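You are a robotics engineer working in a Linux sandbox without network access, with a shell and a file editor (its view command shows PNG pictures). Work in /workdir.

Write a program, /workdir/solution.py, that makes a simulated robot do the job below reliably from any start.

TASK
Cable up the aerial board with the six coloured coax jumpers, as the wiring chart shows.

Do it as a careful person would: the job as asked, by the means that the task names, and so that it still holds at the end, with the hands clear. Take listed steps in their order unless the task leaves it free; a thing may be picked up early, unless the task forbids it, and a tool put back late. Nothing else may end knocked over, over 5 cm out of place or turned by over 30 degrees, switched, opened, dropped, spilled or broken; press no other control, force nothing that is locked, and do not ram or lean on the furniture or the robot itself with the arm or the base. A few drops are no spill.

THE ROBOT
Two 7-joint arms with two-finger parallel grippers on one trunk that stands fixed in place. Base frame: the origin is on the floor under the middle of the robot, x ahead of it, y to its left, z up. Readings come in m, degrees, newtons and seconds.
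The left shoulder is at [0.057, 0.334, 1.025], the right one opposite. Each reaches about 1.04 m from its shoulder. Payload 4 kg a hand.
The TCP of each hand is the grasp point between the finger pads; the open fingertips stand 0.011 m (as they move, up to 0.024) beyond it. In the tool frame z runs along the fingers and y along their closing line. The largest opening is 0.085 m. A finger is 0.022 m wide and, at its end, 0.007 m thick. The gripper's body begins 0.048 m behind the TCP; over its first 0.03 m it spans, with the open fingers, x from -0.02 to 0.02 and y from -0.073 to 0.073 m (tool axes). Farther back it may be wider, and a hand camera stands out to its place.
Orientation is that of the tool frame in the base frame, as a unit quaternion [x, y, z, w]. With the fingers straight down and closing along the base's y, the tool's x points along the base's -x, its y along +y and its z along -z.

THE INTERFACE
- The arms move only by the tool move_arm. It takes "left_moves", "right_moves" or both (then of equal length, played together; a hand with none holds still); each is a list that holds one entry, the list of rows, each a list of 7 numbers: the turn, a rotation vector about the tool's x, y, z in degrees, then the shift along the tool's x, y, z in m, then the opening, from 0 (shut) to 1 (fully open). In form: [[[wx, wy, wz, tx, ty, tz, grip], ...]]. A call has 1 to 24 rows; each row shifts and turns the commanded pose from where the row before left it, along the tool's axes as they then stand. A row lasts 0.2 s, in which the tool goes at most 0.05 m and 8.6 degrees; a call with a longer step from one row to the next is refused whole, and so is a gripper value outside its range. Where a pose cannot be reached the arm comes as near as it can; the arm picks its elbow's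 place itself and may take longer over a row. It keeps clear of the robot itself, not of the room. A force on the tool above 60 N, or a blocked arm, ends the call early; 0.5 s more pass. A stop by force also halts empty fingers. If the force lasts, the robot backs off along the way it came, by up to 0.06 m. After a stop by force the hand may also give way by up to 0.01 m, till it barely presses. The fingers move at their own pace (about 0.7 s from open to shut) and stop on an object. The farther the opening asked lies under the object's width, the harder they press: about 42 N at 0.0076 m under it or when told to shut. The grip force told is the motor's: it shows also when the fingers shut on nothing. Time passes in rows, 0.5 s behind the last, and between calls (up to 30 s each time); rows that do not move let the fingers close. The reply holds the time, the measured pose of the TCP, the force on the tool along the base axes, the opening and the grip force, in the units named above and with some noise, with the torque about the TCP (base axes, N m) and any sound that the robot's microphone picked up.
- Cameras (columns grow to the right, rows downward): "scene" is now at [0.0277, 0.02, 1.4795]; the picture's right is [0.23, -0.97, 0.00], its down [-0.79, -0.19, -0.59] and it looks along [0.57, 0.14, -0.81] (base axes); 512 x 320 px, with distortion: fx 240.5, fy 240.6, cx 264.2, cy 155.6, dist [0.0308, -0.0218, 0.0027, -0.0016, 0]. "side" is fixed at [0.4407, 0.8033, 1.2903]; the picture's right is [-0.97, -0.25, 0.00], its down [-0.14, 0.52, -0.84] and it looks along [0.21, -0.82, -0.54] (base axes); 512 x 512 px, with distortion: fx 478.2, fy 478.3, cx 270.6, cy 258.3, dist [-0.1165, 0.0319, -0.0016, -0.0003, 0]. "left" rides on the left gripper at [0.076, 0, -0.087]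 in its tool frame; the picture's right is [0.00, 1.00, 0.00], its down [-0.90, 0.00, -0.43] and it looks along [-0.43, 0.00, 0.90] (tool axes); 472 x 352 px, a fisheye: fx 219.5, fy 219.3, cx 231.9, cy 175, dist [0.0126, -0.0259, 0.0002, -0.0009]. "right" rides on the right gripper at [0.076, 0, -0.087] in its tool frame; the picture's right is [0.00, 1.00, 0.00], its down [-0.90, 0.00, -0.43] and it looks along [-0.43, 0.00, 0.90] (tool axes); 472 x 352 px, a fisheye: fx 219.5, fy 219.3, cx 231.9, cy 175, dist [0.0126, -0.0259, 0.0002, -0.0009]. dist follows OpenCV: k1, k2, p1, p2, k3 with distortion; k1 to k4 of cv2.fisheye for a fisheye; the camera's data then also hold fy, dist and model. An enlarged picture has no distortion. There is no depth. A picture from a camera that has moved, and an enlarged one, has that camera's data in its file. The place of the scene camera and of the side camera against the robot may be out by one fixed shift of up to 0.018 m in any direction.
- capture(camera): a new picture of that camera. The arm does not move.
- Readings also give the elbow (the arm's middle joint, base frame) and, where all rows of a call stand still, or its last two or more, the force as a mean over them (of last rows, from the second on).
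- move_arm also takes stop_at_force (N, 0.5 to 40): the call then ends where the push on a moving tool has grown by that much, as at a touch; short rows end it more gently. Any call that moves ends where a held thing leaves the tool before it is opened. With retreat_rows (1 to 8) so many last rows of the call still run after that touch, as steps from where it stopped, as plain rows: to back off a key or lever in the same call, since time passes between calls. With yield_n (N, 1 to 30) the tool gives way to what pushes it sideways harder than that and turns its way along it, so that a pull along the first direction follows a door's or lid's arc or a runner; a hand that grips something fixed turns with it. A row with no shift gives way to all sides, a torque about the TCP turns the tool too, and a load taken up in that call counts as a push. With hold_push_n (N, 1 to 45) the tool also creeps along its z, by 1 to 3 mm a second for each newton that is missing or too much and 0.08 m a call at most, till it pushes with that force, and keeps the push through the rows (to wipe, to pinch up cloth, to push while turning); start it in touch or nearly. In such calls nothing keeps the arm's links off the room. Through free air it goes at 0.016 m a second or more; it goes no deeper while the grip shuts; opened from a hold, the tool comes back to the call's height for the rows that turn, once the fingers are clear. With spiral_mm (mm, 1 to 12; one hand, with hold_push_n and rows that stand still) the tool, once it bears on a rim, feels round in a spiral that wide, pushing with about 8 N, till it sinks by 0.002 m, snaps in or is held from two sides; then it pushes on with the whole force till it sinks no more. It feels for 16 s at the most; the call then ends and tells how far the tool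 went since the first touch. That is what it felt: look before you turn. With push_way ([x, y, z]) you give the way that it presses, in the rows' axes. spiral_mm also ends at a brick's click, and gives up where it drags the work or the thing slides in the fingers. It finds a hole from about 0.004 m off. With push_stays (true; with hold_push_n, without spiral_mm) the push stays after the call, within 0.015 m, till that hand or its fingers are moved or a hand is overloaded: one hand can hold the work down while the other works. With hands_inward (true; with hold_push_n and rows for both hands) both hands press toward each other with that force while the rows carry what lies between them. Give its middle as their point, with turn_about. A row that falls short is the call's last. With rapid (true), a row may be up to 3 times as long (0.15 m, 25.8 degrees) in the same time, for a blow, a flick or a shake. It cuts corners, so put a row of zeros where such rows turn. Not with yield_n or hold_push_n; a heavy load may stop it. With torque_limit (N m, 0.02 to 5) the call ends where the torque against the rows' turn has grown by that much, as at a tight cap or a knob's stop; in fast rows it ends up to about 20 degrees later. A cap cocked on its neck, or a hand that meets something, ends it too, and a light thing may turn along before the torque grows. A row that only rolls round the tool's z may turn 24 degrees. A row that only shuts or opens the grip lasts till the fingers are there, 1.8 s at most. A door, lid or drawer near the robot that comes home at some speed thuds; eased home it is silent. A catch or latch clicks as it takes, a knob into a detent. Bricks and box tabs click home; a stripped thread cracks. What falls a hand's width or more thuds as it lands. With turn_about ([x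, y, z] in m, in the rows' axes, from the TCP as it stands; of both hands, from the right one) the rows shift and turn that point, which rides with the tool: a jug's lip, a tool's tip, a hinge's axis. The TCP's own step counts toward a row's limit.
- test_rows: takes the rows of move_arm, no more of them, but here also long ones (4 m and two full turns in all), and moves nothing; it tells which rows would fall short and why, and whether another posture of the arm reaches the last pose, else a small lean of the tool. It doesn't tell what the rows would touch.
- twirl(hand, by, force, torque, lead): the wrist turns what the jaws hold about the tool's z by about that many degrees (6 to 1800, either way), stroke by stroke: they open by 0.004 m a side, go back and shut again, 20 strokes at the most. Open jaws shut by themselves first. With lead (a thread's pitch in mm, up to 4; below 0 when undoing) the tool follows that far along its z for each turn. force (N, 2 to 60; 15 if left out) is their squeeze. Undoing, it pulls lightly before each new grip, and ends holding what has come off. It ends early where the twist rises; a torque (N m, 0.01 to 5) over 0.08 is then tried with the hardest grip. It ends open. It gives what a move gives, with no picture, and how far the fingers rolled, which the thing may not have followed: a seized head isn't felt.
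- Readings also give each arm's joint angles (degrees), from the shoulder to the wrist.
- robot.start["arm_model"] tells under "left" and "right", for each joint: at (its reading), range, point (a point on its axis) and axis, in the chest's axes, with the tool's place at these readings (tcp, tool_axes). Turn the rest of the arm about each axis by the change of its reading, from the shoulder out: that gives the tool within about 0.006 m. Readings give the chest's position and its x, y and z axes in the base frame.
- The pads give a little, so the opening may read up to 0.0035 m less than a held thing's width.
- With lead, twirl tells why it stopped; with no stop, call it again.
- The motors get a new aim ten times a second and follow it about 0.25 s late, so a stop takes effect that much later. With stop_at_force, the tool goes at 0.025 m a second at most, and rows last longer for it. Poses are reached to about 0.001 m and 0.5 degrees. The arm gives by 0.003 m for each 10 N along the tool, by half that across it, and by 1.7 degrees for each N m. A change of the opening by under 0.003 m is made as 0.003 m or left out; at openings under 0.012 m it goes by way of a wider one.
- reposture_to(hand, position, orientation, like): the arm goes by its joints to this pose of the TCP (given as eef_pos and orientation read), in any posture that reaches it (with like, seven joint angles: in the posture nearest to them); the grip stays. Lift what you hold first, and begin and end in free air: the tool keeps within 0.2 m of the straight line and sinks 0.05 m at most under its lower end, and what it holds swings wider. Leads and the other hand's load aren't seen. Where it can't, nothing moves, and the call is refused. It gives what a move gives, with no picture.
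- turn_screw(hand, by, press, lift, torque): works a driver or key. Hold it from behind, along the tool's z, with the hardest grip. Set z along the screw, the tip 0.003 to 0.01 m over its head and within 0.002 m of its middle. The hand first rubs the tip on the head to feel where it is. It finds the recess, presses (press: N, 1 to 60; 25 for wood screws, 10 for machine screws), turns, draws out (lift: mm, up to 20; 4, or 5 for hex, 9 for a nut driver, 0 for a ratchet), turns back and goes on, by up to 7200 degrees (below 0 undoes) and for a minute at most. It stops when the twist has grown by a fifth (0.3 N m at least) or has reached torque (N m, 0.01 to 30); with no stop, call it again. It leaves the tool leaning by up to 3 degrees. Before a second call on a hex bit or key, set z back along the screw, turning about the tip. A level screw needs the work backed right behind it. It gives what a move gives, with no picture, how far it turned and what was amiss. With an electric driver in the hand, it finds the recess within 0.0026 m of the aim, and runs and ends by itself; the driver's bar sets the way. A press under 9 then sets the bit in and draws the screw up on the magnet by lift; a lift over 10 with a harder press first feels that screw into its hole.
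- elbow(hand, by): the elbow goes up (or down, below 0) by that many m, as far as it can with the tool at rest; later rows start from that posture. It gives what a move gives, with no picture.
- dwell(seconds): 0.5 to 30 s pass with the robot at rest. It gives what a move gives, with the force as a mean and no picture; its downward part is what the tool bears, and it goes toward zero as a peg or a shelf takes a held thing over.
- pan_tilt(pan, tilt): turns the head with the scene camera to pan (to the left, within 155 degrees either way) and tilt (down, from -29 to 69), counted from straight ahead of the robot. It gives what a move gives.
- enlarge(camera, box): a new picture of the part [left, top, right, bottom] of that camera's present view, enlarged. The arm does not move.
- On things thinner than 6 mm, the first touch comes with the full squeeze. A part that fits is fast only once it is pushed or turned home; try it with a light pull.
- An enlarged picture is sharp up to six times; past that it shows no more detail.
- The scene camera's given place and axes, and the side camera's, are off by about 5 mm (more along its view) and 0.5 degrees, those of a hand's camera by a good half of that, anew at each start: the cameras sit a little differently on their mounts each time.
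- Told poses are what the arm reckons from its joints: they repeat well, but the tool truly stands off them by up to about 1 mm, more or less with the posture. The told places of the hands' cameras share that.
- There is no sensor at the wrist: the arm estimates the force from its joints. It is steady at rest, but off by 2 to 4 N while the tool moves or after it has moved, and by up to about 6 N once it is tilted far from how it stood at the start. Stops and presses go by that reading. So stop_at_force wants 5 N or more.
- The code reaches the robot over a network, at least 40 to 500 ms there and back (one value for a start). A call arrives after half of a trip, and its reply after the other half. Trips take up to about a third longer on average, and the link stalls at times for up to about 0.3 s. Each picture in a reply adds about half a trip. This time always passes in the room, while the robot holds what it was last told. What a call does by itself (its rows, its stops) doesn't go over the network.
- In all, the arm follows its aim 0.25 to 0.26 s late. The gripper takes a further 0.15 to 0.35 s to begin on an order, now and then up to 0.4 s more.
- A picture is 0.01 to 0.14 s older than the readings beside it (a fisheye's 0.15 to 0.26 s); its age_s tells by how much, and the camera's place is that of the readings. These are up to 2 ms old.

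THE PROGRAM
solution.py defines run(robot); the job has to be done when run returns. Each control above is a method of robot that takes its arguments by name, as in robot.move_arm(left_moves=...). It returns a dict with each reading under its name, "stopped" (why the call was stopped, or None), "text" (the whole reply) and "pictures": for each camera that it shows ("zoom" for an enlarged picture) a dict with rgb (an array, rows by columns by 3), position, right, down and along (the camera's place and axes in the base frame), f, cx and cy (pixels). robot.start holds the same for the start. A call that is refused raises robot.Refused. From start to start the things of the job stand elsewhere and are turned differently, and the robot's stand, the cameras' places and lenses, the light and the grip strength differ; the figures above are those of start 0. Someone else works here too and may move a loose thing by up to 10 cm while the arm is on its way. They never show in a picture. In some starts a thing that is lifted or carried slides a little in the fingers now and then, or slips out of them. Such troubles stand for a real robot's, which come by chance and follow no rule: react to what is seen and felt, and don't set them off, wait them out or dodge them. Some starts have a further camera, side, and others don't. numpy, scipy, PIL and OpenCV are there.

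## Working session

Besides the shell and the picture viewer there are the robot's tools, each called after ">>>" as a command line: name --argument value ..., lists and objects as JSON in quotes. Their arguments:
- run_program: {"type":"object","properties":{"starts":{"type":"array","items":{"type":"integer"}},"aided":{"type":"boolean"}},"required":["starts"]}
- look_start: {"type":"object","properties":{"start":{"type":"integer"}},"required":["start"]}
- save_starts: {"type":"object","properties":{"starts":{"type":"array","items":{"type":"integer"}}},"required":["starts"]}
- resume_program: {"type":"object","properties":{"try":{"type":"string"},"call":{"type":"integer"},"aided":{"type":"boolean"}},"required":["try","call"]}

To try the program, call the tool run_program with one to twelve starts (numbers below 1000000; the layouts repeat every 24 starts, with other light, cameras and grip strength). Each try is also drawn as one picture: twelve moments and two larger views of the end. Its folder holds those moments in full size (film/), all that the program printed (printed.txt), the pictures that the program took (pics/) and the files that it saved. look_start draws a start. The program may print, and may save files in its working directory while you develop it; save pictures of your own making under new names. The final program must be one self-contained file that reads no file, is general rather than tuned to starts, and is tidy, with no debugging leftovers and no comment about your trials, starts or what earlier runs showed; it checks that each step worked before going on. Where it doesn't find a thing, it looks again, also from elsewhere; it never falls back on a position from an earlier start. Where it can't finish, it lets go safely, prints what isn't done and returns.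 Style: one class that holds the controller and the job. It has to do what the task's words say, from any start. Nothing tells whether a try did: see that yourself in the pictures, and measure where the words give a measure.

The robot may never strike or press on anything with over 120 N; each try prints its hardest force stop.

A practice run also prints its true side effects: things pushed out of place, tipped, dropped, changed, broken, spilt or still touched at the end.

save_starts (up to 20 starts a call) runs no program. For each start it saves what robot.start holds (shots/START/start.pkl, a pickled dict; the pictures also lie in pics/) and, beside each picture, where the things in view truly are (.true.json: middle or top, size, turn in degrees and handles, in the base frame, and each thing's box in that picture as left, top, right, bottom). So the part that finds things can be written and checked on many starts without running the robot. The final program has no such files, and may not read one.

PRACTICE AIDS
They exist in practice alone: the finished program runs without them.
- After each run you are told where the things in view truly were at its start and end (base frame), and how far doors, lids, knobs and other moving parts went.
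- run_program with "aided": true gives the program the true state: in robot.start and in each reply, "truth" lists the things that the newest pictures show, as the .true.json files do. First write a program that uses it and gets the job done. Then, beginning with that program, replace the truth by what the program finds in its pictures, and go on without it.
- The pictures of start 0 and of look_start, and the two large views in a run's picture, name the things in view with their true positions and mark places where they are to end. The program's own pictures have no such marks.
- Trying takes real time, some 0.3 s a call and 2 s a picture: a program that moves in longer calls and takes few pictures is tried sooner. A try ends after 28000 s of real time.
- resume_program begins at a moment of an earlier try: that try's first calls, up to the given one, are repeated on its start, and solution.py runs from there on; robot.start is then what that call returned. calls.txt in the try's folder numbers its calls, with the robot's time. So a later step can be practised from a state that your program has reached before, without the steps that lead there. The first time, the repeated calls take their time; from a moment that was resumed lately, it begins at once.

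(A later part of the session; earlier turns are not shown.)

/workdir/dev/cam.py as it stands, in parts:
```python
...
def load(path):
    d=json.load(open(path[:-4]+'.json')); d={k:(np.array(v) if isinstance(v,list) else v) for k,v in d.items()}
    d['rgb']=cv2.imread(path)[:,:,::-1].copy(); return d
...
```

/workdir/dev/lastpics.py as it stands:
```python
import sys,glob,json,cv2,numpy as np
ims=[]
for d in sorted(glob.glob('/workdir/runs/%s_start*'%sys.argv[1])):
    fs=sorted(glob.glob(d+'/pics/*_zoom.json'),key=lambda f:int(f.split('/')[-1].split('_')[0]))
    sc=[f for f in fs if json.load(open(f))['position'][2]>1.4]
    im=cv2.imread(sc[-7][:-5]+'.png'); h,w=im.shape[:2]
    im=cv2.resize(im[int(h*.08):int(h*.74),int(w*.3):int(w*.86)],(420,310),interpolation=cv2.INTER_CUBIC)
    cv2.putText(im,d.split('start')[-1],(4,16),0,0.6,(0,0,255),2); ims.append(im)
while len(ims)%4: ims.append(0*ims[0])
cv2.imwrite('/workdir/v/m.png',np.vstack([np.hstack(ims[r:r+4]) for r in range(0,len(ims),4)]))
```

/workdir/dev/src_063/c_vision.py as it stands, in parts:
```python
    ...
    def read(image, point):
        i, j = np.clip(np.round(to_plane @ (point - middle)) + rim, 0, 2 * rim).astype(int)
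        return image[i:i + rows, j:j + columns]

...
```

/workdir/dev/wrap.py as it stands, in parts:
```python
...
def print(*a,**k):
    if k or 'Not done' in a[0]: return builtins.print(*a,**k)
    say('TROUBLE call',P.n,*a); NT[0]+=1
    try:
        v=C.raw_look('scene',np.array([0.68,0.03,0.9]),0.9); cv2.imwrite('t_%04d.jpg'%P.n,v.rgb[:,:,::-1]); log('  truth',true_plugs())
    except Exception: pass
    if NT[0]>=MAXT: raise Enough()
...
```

```bash
cd /workdir; python - <<'E'
import glob,re
for f in sorted(glob.glob('runs/*/log.txt')):
    L=open(f).read().split('\n'); step=''; tk=[]
    for i,l in enumerate(L):
        m=re.match(r'(\d+) (\d+) (pick_up|take_hanging|hand_over|carry_to_board|plug_in|unplug|let_go).*',l)
        if m: step=m.group(3)
        if '== step' in l: st=l.split('== step')[1]
        if ' took ' in l: tk.append(int(l.split()[1]))
        if 'left the tool' in l and '  !' in l:
            nxt=L[i+1]; p=re.search(r'move (\w+) (\d+) \[([^\]]*)\]',nxt)
            print(f[5:17],l.split()[1],st[:45],step,'takes',len(tk),'since',int(l.split()[1])-(tk[-1] if tk else 0),re.search(r'\((\w+) hand',l).group(1) if 'hand' in l else '',p and p.group(3))
E
```

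```text
020_start4/l 97  white {'left': None, 'right': None} 0 pick_up takes 0 since 97 right 0.8034, -0.1519, 0.8093
020_start4/l 126  white {'left': None, 'right': None} 0 pick_up takes 0 since 126 right 0.8026, -0.118, 0.8403
030_start11/ 779  green {'left': None, 'right': None} 8 pick_up takes 0 since 779 right 0.7004, -0.3058, 0.9706
030_start5/l 645  blue {'left': None, 'right': None} 4 pick_up takes 0 since 645 left 0.8344, 0.2029, 0.8023
035_start16/ 672  blue {'left': False, 'right': True} 6 hand_over takes 13 since 4 left 0.5262, 0.039, 1.067
042_start33/ 416  yellow {'left': False, 'right': True} 4 hand_over takes 9 since 4 left 0.6148, 0.0281, 1.0581
047_start54/ 762  green {'left': None, 'right': None} 8 pick_up takes 14 since 4 right 0.7722, -0.3016, 0.8913
052_start82/ 486  yellow {'left': None, 'right': None} 4 pick_up takes 8 since 4 left 0.7314, 0.3187, 1.0388
```

>>> run_program --starts '[48001,96008,120016,240019,360005,480011,600015,720020,840023,960002,4803,9610]' --aided false

```text
start 48001: the program ran to its end; ended at 991 s after 591 calls; force stops 0; side effects: none; picture: runs/067_start48001/film.png
truly, at the start (base frame, m): black coax jumper middle [0.514, 0.254, 0.743]; black coax plug middle [0.596, 0.289, 0.747], turned 97.0 degrees; black coax plug middle [0.603, 0.242, 0.747], turned -82.0 degrees; white coax jumper middle [0.812, -0.012, 0.745]; white coax plug middle [0.864, -0.086, 0.747], turned 18.0 degrees; white coax plug middle [0.796, -0.104, 0.747], turned 23.0 degrees; yellow coax jumper middle [0.923, 0.279, 0.743]; yellow coax plug middle [0.849, 0.228, 0.747], turned -73.0 degrees; yellow coax plug middle [0.834, 0.273, 0.747], turned -73.0 degrees; red coax jumper middle [0.472, -0.243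, 0.74]; red coax plug middle [0.557, -0.267, 0.747], turned 59.0 degrees; red coax plug middle [0.533, -0.309, 0.747], turned 59.0 degrees; blue coax jumper middle [0.806, -0.006, 0.745]; blue coax plug middle [0.78, 0.08, 0.748], turned -132.0 degrees; blue coax plug middle [0.841, 0.079, 0.747], turned 173.0 degrees; green coax jumper middle [0.727, -0.323, 0.743]
truly, at the end (base frame, m): black coax jumper middle [0.649, 0.175, 0.883]; black coax plug middle [0.684, 0.152, 0.803], turned 132.0 degrees; black coax plug middle [0.605, 0.158, 0.803], turned 142.0 degrees; white coax jumper middle [0.643, 0.102, 0.886]; white coax plug middle [0.602, 0.107, 0.803], turned -129.0 degrees; white coax plug middle [0.679, 0.081, 0.803], turned -100.0 degrees; yellow coax jumper middle [0.645, 0.059, 0.855]; yellow coax plug middle [0.675, 0.021, 0.803], turned 126.0 degrees; yellow coax plug middle [0.596, 0.025, 0.803], turned -104.0 degrees; red coax jumper middle [0.635, -0.076, 0.882]; red coax plug middle [0.593, -0.029, 0.803], turned -169.0 degrees; red coax plug middle [0.664, -0.134, 0.803], turned -92.0 degrees; blue coax jumper middle [0.632, -0.105, 0.841]; blue coax plug middle [0.589, -0.075, 0.803], turned -87.0 degrees; blue coax plug middle [0.67, -0.048, 0.804], turned 170.0 degrees; green coax jumper middle [0.631, -0.082, 0.878]

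start 96008: the program ran to its end; ended at 1136 s after 632 calls; force stops 0; side effects: none; picture: runs/067_start96008/film.png
truly, at the start (base frame, m): black coax jumper middle [0.597, 0.279, 0.743]; black coax plug middle [0.682, 0.307, 0.747], turned -64.0 degrees; black coax plug middle [0.684, 0.259, 0.747], turned 90.0 degrees; white coax jumper middle [0.839, -0.008, 0.745]; white coax plug middle [0.87, -0.093, 0.747], turned -173.0 degrees; white coax plug middle [0.824, -0.094, 0.747], turned -175.0 degrees; yellow coax jumper middle [0.861, 0.293, 0.743]; yellow coax plug middle [0.789, 0.24, 0.747], turned -71.0 degrees; yellow coax plug middle [0.772, 0.285, 0.747], turned -71.0 degrees; red coax jumper middle [0.569, -0.253, 0.743]; red coax plug middle [0.656, -0.233, 0.747], turned -91.0 degrees; red coax plug middle [0.654, -0.281, 0.747], turned -92.0 degrees; blue coax jumper middle [0.841, 0.042, 0.745]; blue coax plug middle [0.791, 0.118, 0.747], turned 17.0 degrees; blue coax plug middle [0.849, 0.132, 0.747], turned 10.0 degrees; green coax jumper middle [0.914, -0.244, 0.743]
truly, at the end (base frame, m): black coax jumper middle [0.628, 0.157, 0.882]; black coax plug middle [0.667, 0.139, 0.803], turned 139.0 degrees; black coax plug middle [0.587, 0.133, 0.803], turned 141.0 degrees; white coax jumper middle [0.646, 0.11, 0.857]; white coax plug middle [0.673, 0.068, 0.803], turned 134.0 degrees; white coax plug middle [0.593, 0.081, 0.803], turned -69.0 degrees; yellow coax jumper middle [0.64, 0.035, 0.872]; yellow coax plug middle [0.6, -0.001, 0.803], turned -149.0 degrees; yellow coax plug middle [0.678, 0.008, 0.803], turned -108.0 degrees; red coax jumper middle [0.652, -0.107, 0.883]; red coax plug middle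 [0.605, -0.055, 0.803], turned -135.0 degrees; red coax plug middle [0.692, -0.147, 0.803], turned -127.0 degrees; blue coax jumper middle [0.643, -0.046, 0.834]; blue coax plug middle [0.684, -0.06, 0.803], turned 159.0 degrees; blue coax plug middle [0.609, -0.1, 0.803], turned -129.0 degrees; green coax jumper middle [0.644, -0.092, 0.852]
red jumper: the plug has shifted in the fingers

start 120016: the program ran to its end; ended at 945 s after 596 calls; force stops 0; side effects: none; picture: runs/067_start120016/film.png
truly, at the start (base frame, m): black coax jumper middle [0.548, 0.276, 0.743]; black coax plug middle [0.637, 0.275, 0.747], turned -83.0 degrees; black coax plug middle [0.623, 0.229, 0.747], turned 71.0 degrees; white coax jumper middle [0.819, -0.064, 0.745]; white coax plug middle [0.86, -0.143, 0.747], turned 17.0 degrees; white coax plug middle [0.805, -0.153, 0.747], turned 7.0 degrees; yellow coax jumper middle [0.823, 0.321, 0.743]; yellow coax plug middle [0.751, 0.271, 0.747], turned -70.0 degrees; yellow coax plug middle [0.733, 0.316, 0.747], turned -85.0 degrees; red coax jumper middle [0.594, -0.29, 0.743]; red coax plug middle [0.676, -0.255, 0.747], turned -81.0 degrees; red coax plug middle [0.682, -0.303, 0.747], turned -81.0 degrees; blue coax jumper middle [0.824, -0.025, 0.745]; blue coax plug middle [0.835, 0.065, 0.747], turned 166.0 degrees; blue coax plug middle [0.88, 0.043, 0.747], turned 158.0 degrees; green coax jumper middle [0.884, -0.281, 0.743]
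truly, at the end (base frame, m): black coax jumper middle [0.663, 0.166, 0.882]; black coax plug middle [0.699, 0.144, 0.803], turned 133.0 degrees; black coax plug middle [0.62, 0.145, 0.803], turned 139.0 degrees; white coax jumper middle [0.658, 0.083, 0.887]; white coax plug middle [0.62, 0.093, 0.803], turned -132.0 degrees; white coax plug middle [0.699, 0.072, 0.803], turned -99.0 degrees; yellow coax jumper middle [0.658, 0.042, 0.874]; yellow coax plug middle [0.62, 0.011, 0.803], turned -141.0 degrees; yellow coax plug middle [0.699, 0.012, 0.803], turned -130.0 degrees; red coax jumper middle [0.658, -0.101, 0.883]; red coax plug middle [0.619, -0.043, 0.803], turned -137.0 degrees; red coax plug middle [0.698, -0.143, 0.803], turned -134.0 degrees; blue coax jumper middle [0.652, -0.029, 0.842]; blue coax plug middle [0.698, -0.055, 0.803], turned 100.0 degrees; blue coax plug middle [0.619, -0.089, 0.803], turned 10.0 degrees; green coax jumper middle [0.65, -0.084, 0.845]

start 240019: the program ran to its end; ended at 1028 s after 645 calls; force stops 0; side effects: none; picture: runs/067_start240019/film.png
truly, at the start (base frame, m): black coax jumper middle [0.524, 0.266, 0.743]; black coax plug middle [0.593, 0.323, 0.747], turned -62.0 degrees; black coax plug middle [0.613, 0.28, 0.747], turned -64.0 degrees; white coax jumper middle [0.818, -0.089, 0.743]; white coax plug middle [0.854, -0.17, 0.747], turned -160.0 degrees; white coax plug middle [0.807, -0.178, 0.747], turned 6.0 degrees; yellow coax jumper middle [0.86, 0.277, 0.743]; yellow coax plug middle [0.776, 0.248, 0.747], turned -89.0 degrees; yellow coax plug middle [0.773, 0.296, 0.747], turned -89.0 degrees; red coax jumper middle [0.531, -0.304, 0.743]; red coax plug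 middle [0.593, -0.24, 0.747], turned -58.0 degrees; red coax plug middle [0.617, -0.282, 0.747], turned -59.0 degrees; blue coax jumper middle [0.783, -0.001, 0.743]; blue coax plug middle [0.817, 0.082, 0.747], turned -38.0 degrees; blue coax plug middle [0.855, 0.052, 0.747], turned -37.0 degrees; green coax jumper middle [0.812, -0.255, 0.743]
truly, at the end (base frame, m): black coax jumper middle [0.646, 0.137, 0.868]; black coax plug middle [0.599, 0.169, 0.803], turned 37.0 degrees; black coax plug middle [0.679, 0.172, 0.803], turned -140.0 degrees; white coax jumper middle [0.648, 0.131, 0.88]; white coax plug middle [0.6, 0.118, 0.803], turned 166.0 degrees; white coax plug middle [0.682, 0.101, 0.803], turned -118.0 degrees; yellow coax jumper middle [0.645, 0.071, 0.871]; yellow coax plug middle [0.604, 0.036, 0.803], turned -153.0 degrees; yellow coax plug middle [0.684, 0.041, 0.803], turned -119.0 degrees; red coax jumper middle [0.65, -0.067, 0.884]; red coax plug middle [0.606, -0.018, 0.803], turned -135.0 degrees; red coax plug middle [0.689, -0.115, 0.803], turned -131.0 degrees; blue coax jumper middle [0.646, -0.078, 0.866]; blue coax plug middle [0.607, -0.064, 0.803], turned -168.0 degrees; blue coax plug middle [0.686, -0.028, 0.803], turned -172.0 degrees; green coax jumper middle [0.649, -0.073, 0.881]
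blue jumper: move_arm was stopped: stopped in row 8 (right hand): the held thing left the tool; the commanded pose is now the measured one

start 360005: the program ran to its end; ended at 959 s after 572 calls; force stops 0; side effects: none; picture: runs/067_start360005/film.png
truly, at the start (base frame, m): black coax jumper middle [0.584, 0.357, 0.743]; black coax plug middle [0.673, 0.365, 0.747], turned -77.0 degrees; black coax plug middle [0.664, 0.318, 0.747], turned 77.0 degrees; white coax jumper middle [0.841, 0.095, 0.743]; white coax plug middle [0.869, 0.01, 0.747], turned 92.0 degrees; white coax plug middle [0.821, 0.008, 0.747], turned 2.0 degrees; yellow coax jumper middle [0.848, 0.329, 0.743]; yellow coax plug middle [0.769, 0.288, 0.747], turned -81.0 degrees; yellow coax plug middle [0.759, 0.335, 0.747], turned -81.0 degrees; red coax jumper middle [0.58, -0.194, 0.743]; red coax plug middle [0.669, -0.187, 0.747], turned -100.0 degrees; red coax plug middle [0.659, -0.234, 0.747], turned -101.0 degrees; blue coax jumper middle [0.854, 0.101, 0.744]; blue coax plug middle [0.803, 0.174, 0.747], turned -78.0 degrees; blue coax plug middle [0.848, 0.19, 0.747], turned -161.0 degrees; green coax jumper middle [0.886, -0.198, 0.743]
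truly, at the end (base frame, m): black coax jumper middle [0.664, 0.174, 0.856]; black coax plug middle [0.619, 0.214, 0.803], turned 37.0 degrees; black coax plug middle [0.699, 0.215, 0.803], turned -153.0 degrees; white coax jumper middle [0.661, 0.16, 0.886]; white coax plug middle [0.62, 0.162, 0.803], turned -135.0 degrees; white coax plug middle [0.7, 0.143, 0.803], turned -89.0 degrees; yellow coax jumper middle [0.668, 0.117, 0.859]; yellow coax plug middle [0.7, 0.083, 0.803], turned 139.0 degrees; yellow coax plug middle [0.621, 0.08, 0.803], turned -104.0 degrees; red coax jumper middle [0.667, -0.028, 0.883]; red coax plug middle [0.622, 0.026, 0.803], turned -150.0 degrees; red coax plug middle [0.702, -0.073, 0.803], turned -120.0 degrees; blue coax jumper middle [0.657, 0.032, 0.829]; blue coax plug middle [0.622, -0.02, 0.803], turned 166.0 degrees; blue coax plug middle [0.701, 0.015, 0.803], turned -83.0 degrees; green coax jumper middle [0.652, -0.019, 0.834]

start 480011: the program ran to its end; ended at 999 s after 609 calls; force stops 0; side effects: none; picture: runs/067_start480011/film.png
truly, at the start (base frame, m): black coax jumper middle [0.531, 0.256, 0.742]; black coax plug middle [0.619, 0.239, 0.747], turned 64.0 degrees; black coax plug middle [0.598, 0.196, 0.747], turned 64.0 degrees; white coax jumper middle [0.935, -0.152, 0.75]; white coax plug middle [0.921, -0.233, 0.748], turned 170.0 degrees; white coax plug middle [0.868, -0.201, 0.747], turned 116.0 degrees; yellow coax jumper middle [0.935, 0.277, 0.743]; yellow coax plug middle [0.869, 0.217, 0.747], turned -65.0 degrees; yellow coax plug middle [0.847, 0.259, 0.747], turned -65.0 degrees; red coax jumper middle [0.506, -0.298, 0.737]; red coax plug middle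 [0.594, -0.293, 0.747], turned 78.0 degrees; red coax plug middle [0.584, -0.34, 0.747], turned 68.0 degrees; blue coax jumper middle [0.859, -0.073, 0.743]; blue coax plug middle [0.864, 0.016, 0.747], turned 128.0 degrees; blue coax plug middle [0.903, 0.002, 0.747], turned -17.0 degrees; green coax jumper middle [0.804, -0.289, 0.743]
truly, at the end (base frame, m): black coax jumper middle [0.673, 0.11, 0.882]; black coax plug middle [0.709, 0.089, 0.803], turned 134.0 degrees; black coax plug middle [0.63, 0.089, 0.803], turned 140.0 degrees; white coax jumper middle [0.677, 0.061, 0.836]; white coax plug middle [0.63, 0.037, 0.803], turned 45.0 degrees; white coax plug middle [0.709, 0.017, 0.803], turned 2.0 degrees; yellow coax jumper middle [0.675, -0.007, 0.845]; yellow coax plug middle [0.708, -0.043, 0.803], turned 138.0 degrees; yellow coax plug middle [0.629, -0.045, 0.803], turned -118.0 degrees; red coax jumper middle [0.693, -0.127, 0.866]; red coax plug middle [0.708, -0.199, 0.803], turned 131.0 degrees; red coax plug middle [0.629, -0.099, 0.803], turned -29.0 degrees; blue coax jumper middle [0.66, -0.085, 0.839]; blue coax plug middle [0.708, -0.111, 0.803], turned 95.0 degrees; blue coax plug middle [0.629, -0.145, 0.803], turned 21.0 degrees; green coax jumper middle [0.659, -0.142, 0.844]

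start 600015: the program ran to its end; ended at 1222 s after 597 calls; force stops 0; side effects: none; picture: runs/067_start600015/film.png
truly, at the start (base frame, m): black coax jumper middle [0.603, 0.249, 0.743]; black coax plug middle [0.688, 0.276, 0.747], turned -64.0 degrees; black coax plug middle [0.69, 0.228, 0.747], turned 90.0 degrees; white coax jumper middle [0.873, -0.022, 0.743]; white coax plug middle [0.858, -0.11, 0.747], turned -34.0 degrees; white coax plug middle [0.815, -0.088, 0.747], turned 155.0 degrees; yellow coax jumper middle [0.845, 0.277, 0.743]; yellow coax plug middle [0.756, 0.273, 0.747], turned -106.0 degrees; yellow coax plug middle [0.767, 0.32, 0.747], turned -105.0 degrees; red coax jumper middle [0.579, -0.217, 0.743]; red coax plug middle [0.669, -0.22, 0.747], turned -106.0 degrees; red coax plug middle [0.655, -0.266, 0.747], turned -106.0 degrees; blue coax jumper middle [0.833, -0.018, 0.744]; blue coax plug middle [0.819, 0.033, 0.747], turned -142.0 degrees; blue coax plug middle [0.856, 0.063, 0.747], turned -137.0 degrees; green coax jumper middle [0.943, -0.252, 0.743]
truly, at the end (base frame, m): black coax jumper middle [0.661, 0.171, 0.881]; black coax plug middle [0.697, 0.149, 0.803], turned 141.0 degrees; black coax plug middle [0.618, 0.147, 0.803], turned 137.0 degrees; white coax jumper middle [0.664, 0.117, 0.833]; white coax plug middle [0.699, 0.077, 0.803], turned -159.0 degrees; white coax plug middle [0.619, 0.095, 0.803], turned -134.0 degrees; yellow coax jumper middle [0.663, 0.048, 0.869]; yellow coax plug middle [0.621, 0.013, 0.803], turned -147.0 degrees; yellow coax plug middle [0.7, 0.017, 0.803], turned -127.0 degrees; red coax jumper middle [0.663, -0.097, 0.883]; red coax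 plug middle [0.622, -0.041, 0.803], turned -139.0 degrees; red coax plug middle [0.703, -0.139, 0.803], turned -132.0 degrees; blue coax jumper middle [0.693, -0.046, 0.817]; blue coax plug middle [0.702, -0.051, 0.803], turned 79.0 degrees; blue coax plug middle [0.623, -0.087, 0.803], turned 147.0 degrees; green coax jumper middle [0.667, -0.088, 0.874]

start 720020: the program ran to its end; ended at 1279 s after 669 calls; force stops 0; side effects: none; picture: runs/067_start720020/film.png
truly, at the start (base frame, m): black coax jumper middle [0.486, 0.28, 0.743]; black coax plug middle [0.575, 0.287, 0.747], turned 79.0 degrees; black coax plug middle [0.566, 0.24, 0.747], turned 80.0 degrees; white coax jumper middle [0.826, -0.11, 0.743]; white coax plug middle [0.852, -0.195, 0.747], turned -155.0 degrees; white coax plug middle [0.804, -0.196, 0.747], turned -1.0 degrees; yellow coax jumper middle [0.888, 0.254, 0.743]; yellow coax plug middle [0.799, 0.242, 0.747], turned -100.0 degrees; yellow coax plug middle [0.806, 0.29, 0.747], turned -100.0 degrees; red coax jumper middle [0.528, -0.303, 0.743]; red coax plug middle [0.615, -0.28, 0.747], turned 86.0 degrees; red coax plug middle [0.614, -0.328, 0.747], turned -90.0 degrees; blue coax jumper middle [0.769, 0.166, 0.743]; blue coax plug middle [0.691, 0.216, 0.747], turned -149.0 degrees; blue coax plug middle [0.732, 0.241, 0.747], turned 33.0 degrees; green coax jumper middle [0.765, -0.314, 0.743]
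truly, at the end (base frame, m): black coax jumper middle [0.647, 0.136, 0.884]; black coax plug middle [0.681, 0.117, 0.803], turned 139.0 degrees; black coax plug middle [0.602, 0.121, 0.803], turned 142.0 degrees; white coax jumper middle [0.648, 0.073, 0.882]; white coax plug middle [0.599, 0.069, 0.803], turned 153.0 degrees; white coax plug middle [0.677, 0.045, 0.803], turned -139.0 degrees; yellow coax jumper middle [0.639, 0.018, 0.87]; yellow coax plug middle [0.595, -0.013, 0.803], turned -143.0 degrees; yellow coax plug middle [0.674, -0.015, 0.803], turned -144.0 degrees; red coax jumper middle [0.656, -0.095, 0.861]; red coax plug middle [0.666, -0.17, 0.803], turned 148.0 degrees; red coax plug middle [0.592, -0.067, 0.803], turned -37.0 degrees; blue coax jumper middle [0.624, -0.083, 0.822]; blue coax plug middle [0.671, -0.083, 0.803], turned -116.0 degrees; blue coax plug middle [0.59, -0.113, 0.803], turned -168.0 degrees; green coax jumper middle [0.629, -0.132, 0.885]
blue jumper: the plug has shifted in the fingers

start 840023: the program ran to its end; ended at 940 s after 589 calls; force stops 0; side effects: none; picture: runs/067_start840023/film.png
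truly, at the start (base frame, m): black coax jumper middle [0.546, 0.262, 0.743]; black coax plug middle [0.611, 0.324, 0.747], turned -38.0 degrees; black coax plug middle [0.633, 0.281, 0.747], turned 116.0 degrees; white coax jumper middle [0.804, -0.012, 0.745]; white coax plug middle [0.844, -0.09, 0.747], turned 25.0 degrees; white coax plug middle [0.803, -0.102, 0.747], turned 14.0 degrees; yellow coax jumper middle [0.79, 0.271, 0.743]; yellow coax plug middle [0.728, 0.207, 0.747], turned -62.0 degrees; yellow coax plug middle [0.704, 0.249, 0.747], turned -62.0 degrees; red coax jumper middle [0.577, -0.256, 0.743]; red coax plug middle [0.665, -0.271, 0.747], turned -114.0 degrees; red coax plug middle [0.645, -0.314, 0.747], turned -114.0 degrees; blue coax jumper middle [0.836, 0.066, 0.746]; blue coax plug middle [0.827, 0.151, 0.747], turned 178.0 degrees; blue coax plug middle [0.863, 0.152, 0.747], turned 176.0 degrees; green coax jumper middle [0.915, -0.191, 0.743]
truly, at the end (base frame, m): black coax jumper middle [0.666, 0.091, 0.855]; black coax plug middle [0.623, 0.132, 0.803], turned 45.0 degrees; black coax plug middle [0.702, 0.131, 0.803], turned -157.0 degrees; white coax jumper middle [0.674, 0.092, 0.877]; white coax plug middle [0.623, 0.08, 0.803], turned -158.0 degrees; white coax plug middle [0.702, 0.058, 0.803], turned -90.0 degrees; yellow coax jumper middle [0.672, 0.035, 0.858]; yellow coax plug middle [0.701, -0.001, 0.803], turned 124.0 degrees; yellow coax plug middle [0.623, -0.002, 0.803], turned -76.0 degrees; red coax jumper middle [0.66, -0.115, 0.883]; red coax plug middle [0.623, -0.056, 0.803], turned -137.0 degrees; red coax plug middle [0.701, -0.157, 0.803], turned -136.0 degrees; blue coax jumper middle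 [0.653, -0.05, 0.84]; blue coax plug middle [0.622, -0.103, 0.803], turned -156.0 degrees; blue coax plug middle [0.701, -0.069, 0.803], turned -124.0 degrees; green coax jumper middle [0.664, -0.103, 0.874]
green jumper: move_arm was stopped: stopped in row 3 (right hand): the held thing left the tool; the commanded pose is now the measured one

start 960002: the program ran to its end; ended at 1040 s after 615 calls; force stops 0; side effects: none; picture: runs/067_start960002/film.png
truly, at the start (base frame, m): black coax jumper middle [0.492, 0.266, 0.743]; black coax plug middle [0.567, 0.314, 0.747], turned -74.0 degrees; black coax plug middle [0.581, 0.269, 0.747], turned -72.0 degrees; white coax jumper middle [0.832, -0.043, 0.748]; white coax plug middle [0.875, -0.107, 0.747], turned -170.0 degrees; white coax plug middle [0.827, -0.115, 0.747], turned -171.0 degrees; yellow coax jumper middle [0.845, 0.3, 0.743]; yellow coax plug middle [0.783, 0.236, 0.747], turned -62.0 degrees; yellow coax plug middle [0.759, 0.278, 0.747], turned -62.0 degrees; red coax jumper middle [0.533, -0.289, 0.743]; red coax plug middle [0.622, -0.28, 0.747], turned -98.0 degrees; red coax plug middle [0.614, -0.328, 0.747], turned -99.0 degrees; blue coax jumper middle [0.79, -0.058, 0.744]; blue coax plug middle [0.779, 0.031, 0.747], turned -8.0 degrees; blue coax plug middle [0.826, 0.024, 0.747], turned -130.0 degrees; green coax jumper middle [0.798, -0.293, 0.743]
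truly, at the end (base frame, m): black coax jumper middle [0.637, 0.079, 0.869]; black coax plug middle [0.594, 0.112, 0.803], turned 42.0 degrees; black coax plug middle [0.673, 0.111, 0.803], turned -157.0 degrees; white coax jumper middle [0.642, 0.073, 0.867]; white coax plug middle [0.671, 0.038, 0.803], turned 29.0 degrees; white coax plug middle [0.592, 0.06, 0.803], turned -7.0 degrees; yellow coax jumper middle [0.633, 0.009, 0.873]; yellow coax plug middle [0.59, -0.022, 0.803], turned -150.0 degrees; yellow coax plug middle [0.67, -0.022, 0.803], turned -123.0 degrees; red coax jumper middle [0.654, -0.102, 0.859]; red coax plug middle [0.666, -0.177, 0.803], turned 154.0 degrees; red coax plug middle [0.589, -0.076, 0.803], turned -40.0 degrees; blue coax jumper middle [0.629, -0.066, 0.848]; blue coax plug middle [0.668, -0.089, 0.803], turned 89.0 degrees; blue coax plug middle [0.588, -0.122, 0.803], turned -64.0 degrees; green coax jumper middle [0.629, -0.125, 0.876]
white jumper: the hanging plug was lost from sight

start 4803: the program ran to its end; ended at 968 s after 593 calls; force stops 0; side effects: none; picture: runs/067_start4803/film.png
truly, at the start (base frame, m): black coax jumper middle [0.584, 0.187, 0.743]; black coax plug middle [0.658, 0.236, 0.747], turned -48.0 degrees; black coax plug middle [0.673, 0.191, 0.747], turned 106.0 degrees; white coax jumper middle [0.879, -0.109, 0.743]; white coax plug middle [0.858, -0.196, 0.747], turned 175.0 degrees; white coax plug middle [0.816, -0.172, 0.747], turned -32.0 degrees; yellow coax jumper middle [0.864, 0.221, 0.743]; yellow coax plug middle [0.781, 0.188, 0.747], turned -86.0 degrees; yellow coax plug middle [0.776, 0.235, 0.747], turned -86.0 degrees; red coax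 jumper middle [0.504, -0.288, 0.743]; red coax plug middle [0.593, -0.282, 0.747], turned 79.0 degrees; red coax plug middle [0.584, -0.329, 0.747], turned -101.0 degrees; blue coax jumper middle [0.84, -0.01, 0.743]; blue coax plug middle [0.825, 0.078, 0.747], turned -2.0 degrees; blue coax plug middle [0.873, 0.073, 0.747], turned -4.0 degrees; green coax jumper middle [0.846, -0.287, 0.743]
truly, at the end (base frame, m): black coax jumper middle [0.643, 0.1, 0.883]; black coax plug middle [0.679, 0.082, 0.803], turned 137.0 degrees; black coax plug middle [0.6, 0.079, 0.803], turned 149.0 degrees; white coax jumper middle [0.647, 0.041, 0.822]; white coax plug middle [0.683, 0.011, 0.803], turned -148.0 degrees; white coax plug middle [0.602, 0.027, 0.803], turned -154.0 degrees; yellow coax jumper middle [0.646, -0.022, 0.874]; yellow coax plug middle [0.607, -0.055, 0.803], turned -138.0 degrees; yellow coax plug middle [0.686, -0.049, 0.803], turned -117.0 degrees; red coax jumper middle [0.654, -0.162, 0.884]; red coax plug middle [0.61, -0.109, 0.803], turned -137.0 degrees; red coax plug middle [0.693, -0.204, 0.803], turned -129.0 degrees; blue coax jumper middle [0.642, -0.1, 0.835]; blue coax plug middle [0.611, -0.155, 0.803], turned -147.0 degrees; blue coax plug middle [0.689, -0.117, 0.803], turned -139.0 degrees; green coax jumper middle [0.647, -0.151, 0.828]

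start 9610: the program ran to its end; ended at 1041 s after 595 calls; force stops 0; side effects: none; picture: runs/067_start9610/film.png
truly, at the start (base frame, m): black coax jumper middle [0.598, 0.363, 0.743]; black coax plug middle [0.686, 0.376, 0.747], turned -73.0 degrees; black coax plug middle [0.681, 0.329, 0.747], turned 81.0 degrees; white coax jumper middle [0.836, 0.048, 0.745]; white coax plug middle [0.84, -0.042, 0.748], turned 28.0 degrees; white coax plug middle [0.794, -0.03, 0.747], turned -12.0 degrees; yellow coax jumper middle [0.833, 0.327, 0.743]; yellow coax plug middle [0.745, 0.316, 0.747], turned -100.0 degrees; yellow coax plug middle [0.752, 0.363, 0.747], turned -100.0 degrees; red coax jumper middle [0.522, -0.209, 0.743]; red coax plug middle [0.592, -0.153, 0.747], turned -66.0 degrees; red coax plug middle [0.611, -0.196, 0.747], turned -66.0 degrees; blue coax jumper middle [0.871, 0.08, 0.745]; blue coax plug middle [0.863, 0.169, 0.748], turned -140.0 degrees; blue coax plug middle [0.909, 0.16, 0.747], turned 170.0 degrees; green coax jumper middle [0.879, -0.232, 0.743]
truly, at the end (base frame, m): black coax jumper middle [0.644, 0.179, 0.84]; black coax plug middle [0.602, 0.221, 0.803], turned 43.0 degrees; black coax plug middle [0.682, 0.219, 0.803], turned -146.0 degrees; white coax jumper middle [0.647, 0.179, 0.823]; white coax plug middle [0.68, 0.147, 0.803], turned -146.0 degrees; white coax plug middle [0.602, 0.169, 0.803], turned -170.0 degrees; yellow coax jumper middle [0.643, 0.119, 0.871]; yellow coax plug middle [0.6, 0.087, 0.803], turned -149.0 degrees; yellow coax plug middle [0.679, 0.087, 0.803], turned -126.0 degrees; red coax jumper middle [0.641, -0.023, 0.884]; red coax plug middle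 [0.599, 0.033, 0.803], turned -146.0 degrees; red coax plug middle [0.675, -0.069, 0.803], turned -122.0 degrees; blue coax jumper middle [0.631, 0.042, 0.852]; blue coax plug middle [0.597, -0.013, 0.803], turned -142.0 degrees; blue coax plug middle [0.677, 0.019, 0.803], turned -85.0 degrees; green coax jumper middle [0.63, -0.008, 0.839]
```

```bash
cd /workdir; python dev/lastpics.py 067; python - <<'E'
import glob,json
for d in sorted(glob.glob('runs/067_start*')):
    fs=sorted(glob.glob(d+'/pics/*_zoom.json'),key=lambda f:int(f.split('/')[-1].split('_')[0]))
    sc=[int(f.split('/')[-1].split('_')[0]) for f in fs if json.load(open(f))['position'][2]>1.4]
    print(d[14:],len(sc),open(d+'/printed.txt').read().strip()[:60])
E
```

```text
120016 55 
240019 62 blue jumper: move_arm was stopped: stopped in row 8 (right h
360005 55 
48001 55 
480011 55 
4803 55 
600015 55 
720020 55 blue jumper: the plug has shifted in the fingers
840023 62 green jumper: move_arm was stopped: stopped in row 3 (right 
960002 55 white jumper: the hanging plug was lost from sight
96008 55 red jumper: the plug has shifted in the fingers
9610 55 
```

View /workdir/v/m.png

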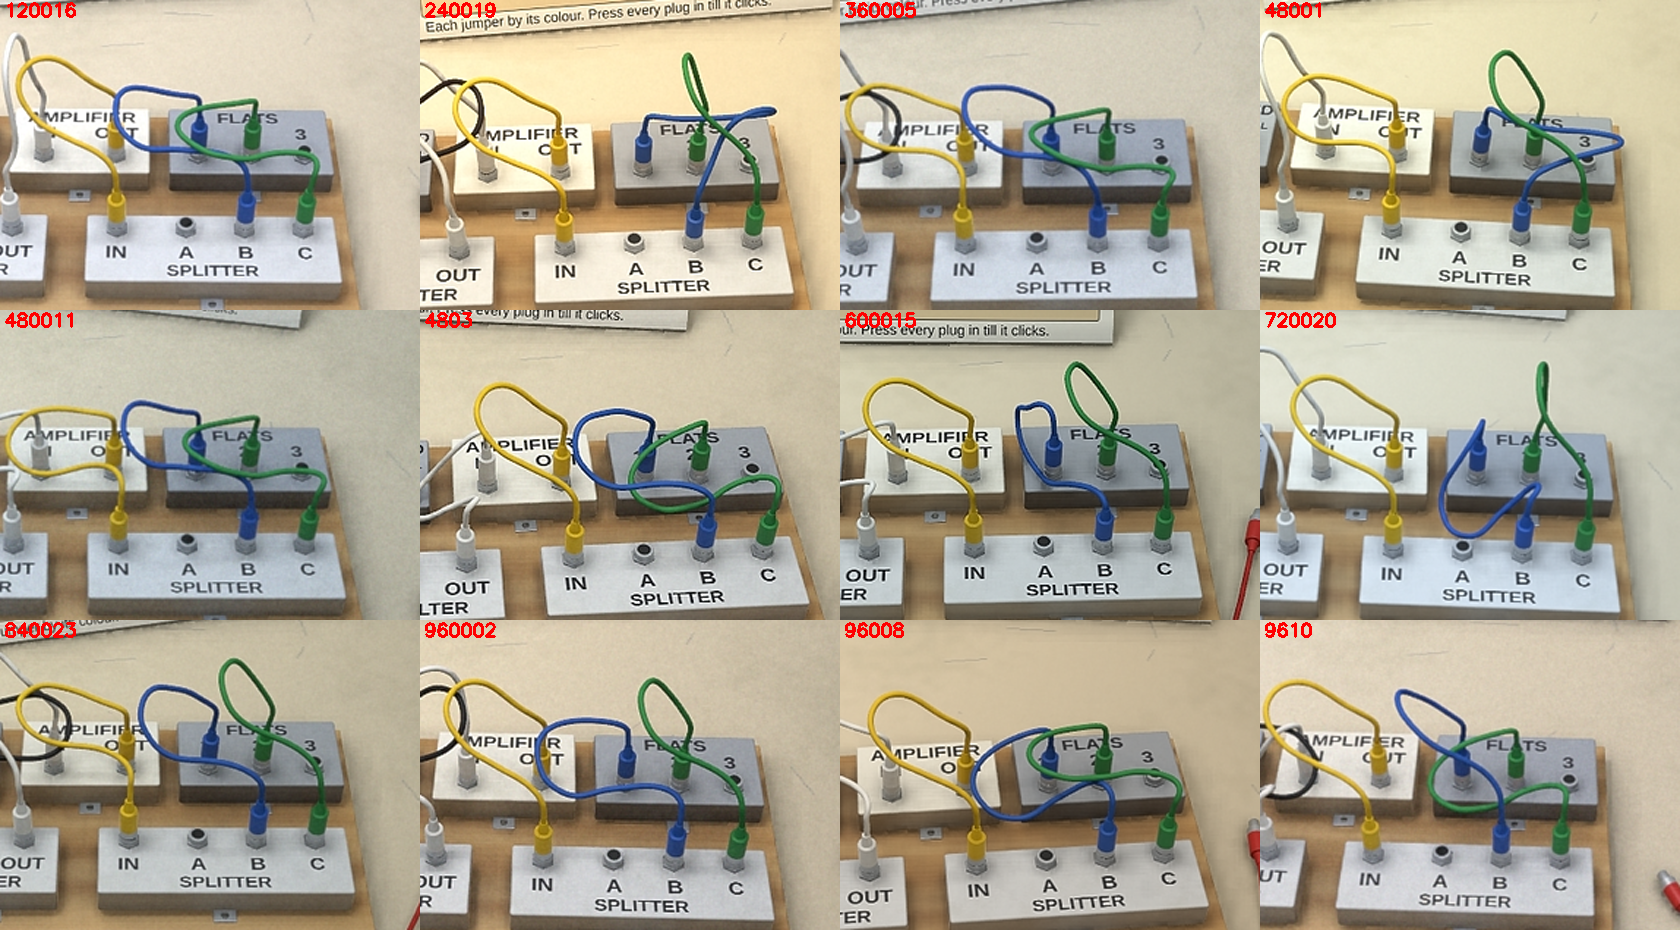

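```bash
cd /workdir; python - <<'E'
import glob,cv2,numpy as np
ims=[]
for d in sorted(glob.glob('runs/063_start*')+glob.glob('runs/066_start*')+glob.glob('runs/067_start*')):
    im=cv2.imread(sorted(glob.glob(d+'/film/*.png'))[-1]); k=im.shape[1]/512
    b,g,r=im.astype(int).transpose(2,0,1); m=(g>r+25)&(g>b+15); m[:int(135*k)]=0; m[int(195*k):]=0; m[:,:int(215*k)]=0; m[:,int(340*k):]=0
    y,x=np.nonzero(m); cx,cy=int(np.mean(x)),int(np.mean(y)); h=int(24*k)
    c=cv2.resize(im[cy-h:cy+h,cx-h:cx+h],(170,170),interpolation=cv2.INTER_LANCZOS4); cv2.putText(c,d.split('start')[-1],(2,12),0,0.45,(0,0,255),1); ims.append(c)
cv2.imwrite('v/m.png',np.vstack([np.hstack(ims[r:r+9]) for r in range(0,36,9)]))
E
cmp solution.py runs/067_start9610/solution.py && echo "solution.py is the tried file"; grep -n -E "open\(|pickle|truth|imwrite|imread|import |print\(" solution.py; awk 'length>120' solution.py | wc -l; grep -c "^class " solution.py
```

```text
solution.py is the tried file
6:import itertools
7:from types import SimpleNamespace as Record
9:import cv2
10:import numpy as np
11:from scipy.optimize import least_squares
12:from scipy.spatial.transform import Rotation
1441:            print(f"{self.colour + ' jumper' if self.colour else 'Looking round'}: {trouble}")
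1480:                print(f"Not done: the {colour} jumper from {back} to {front}.")
0
1
```

View /workdir/v/m.png

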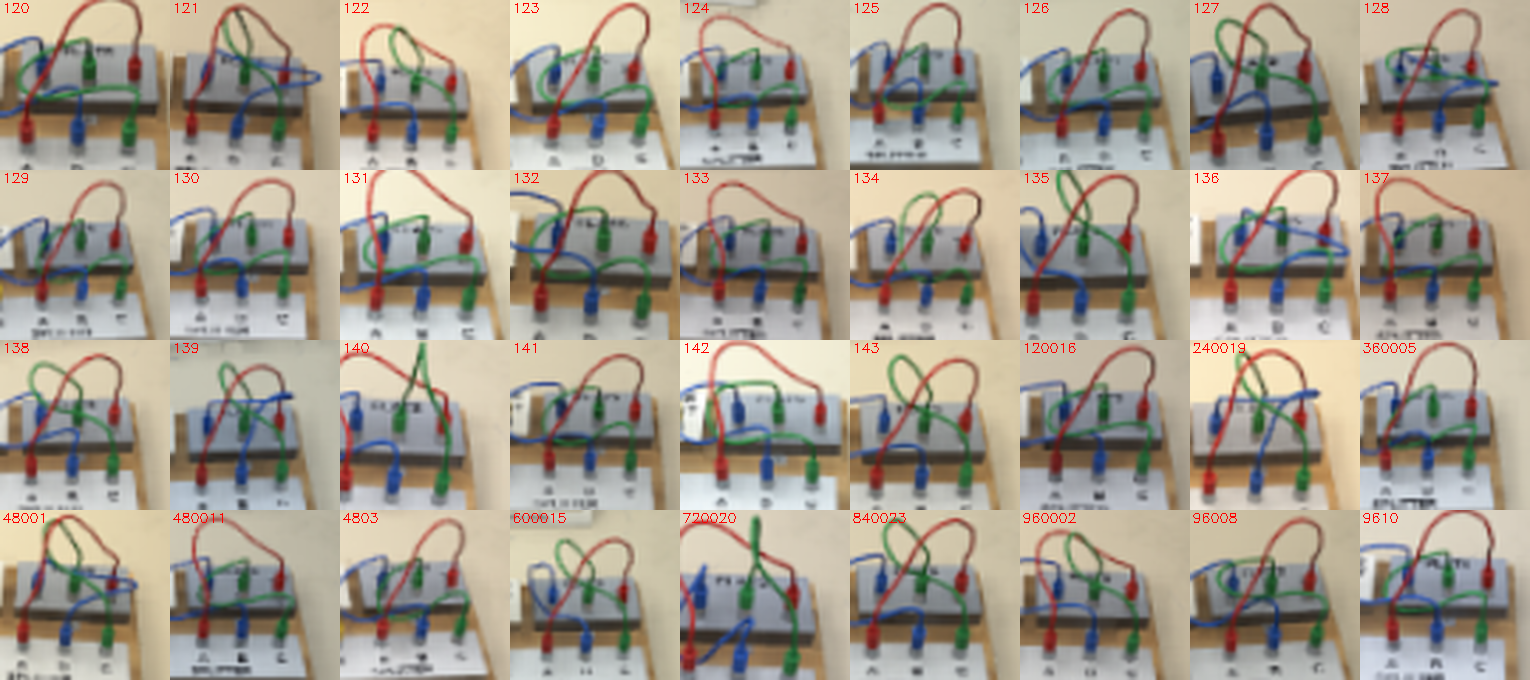

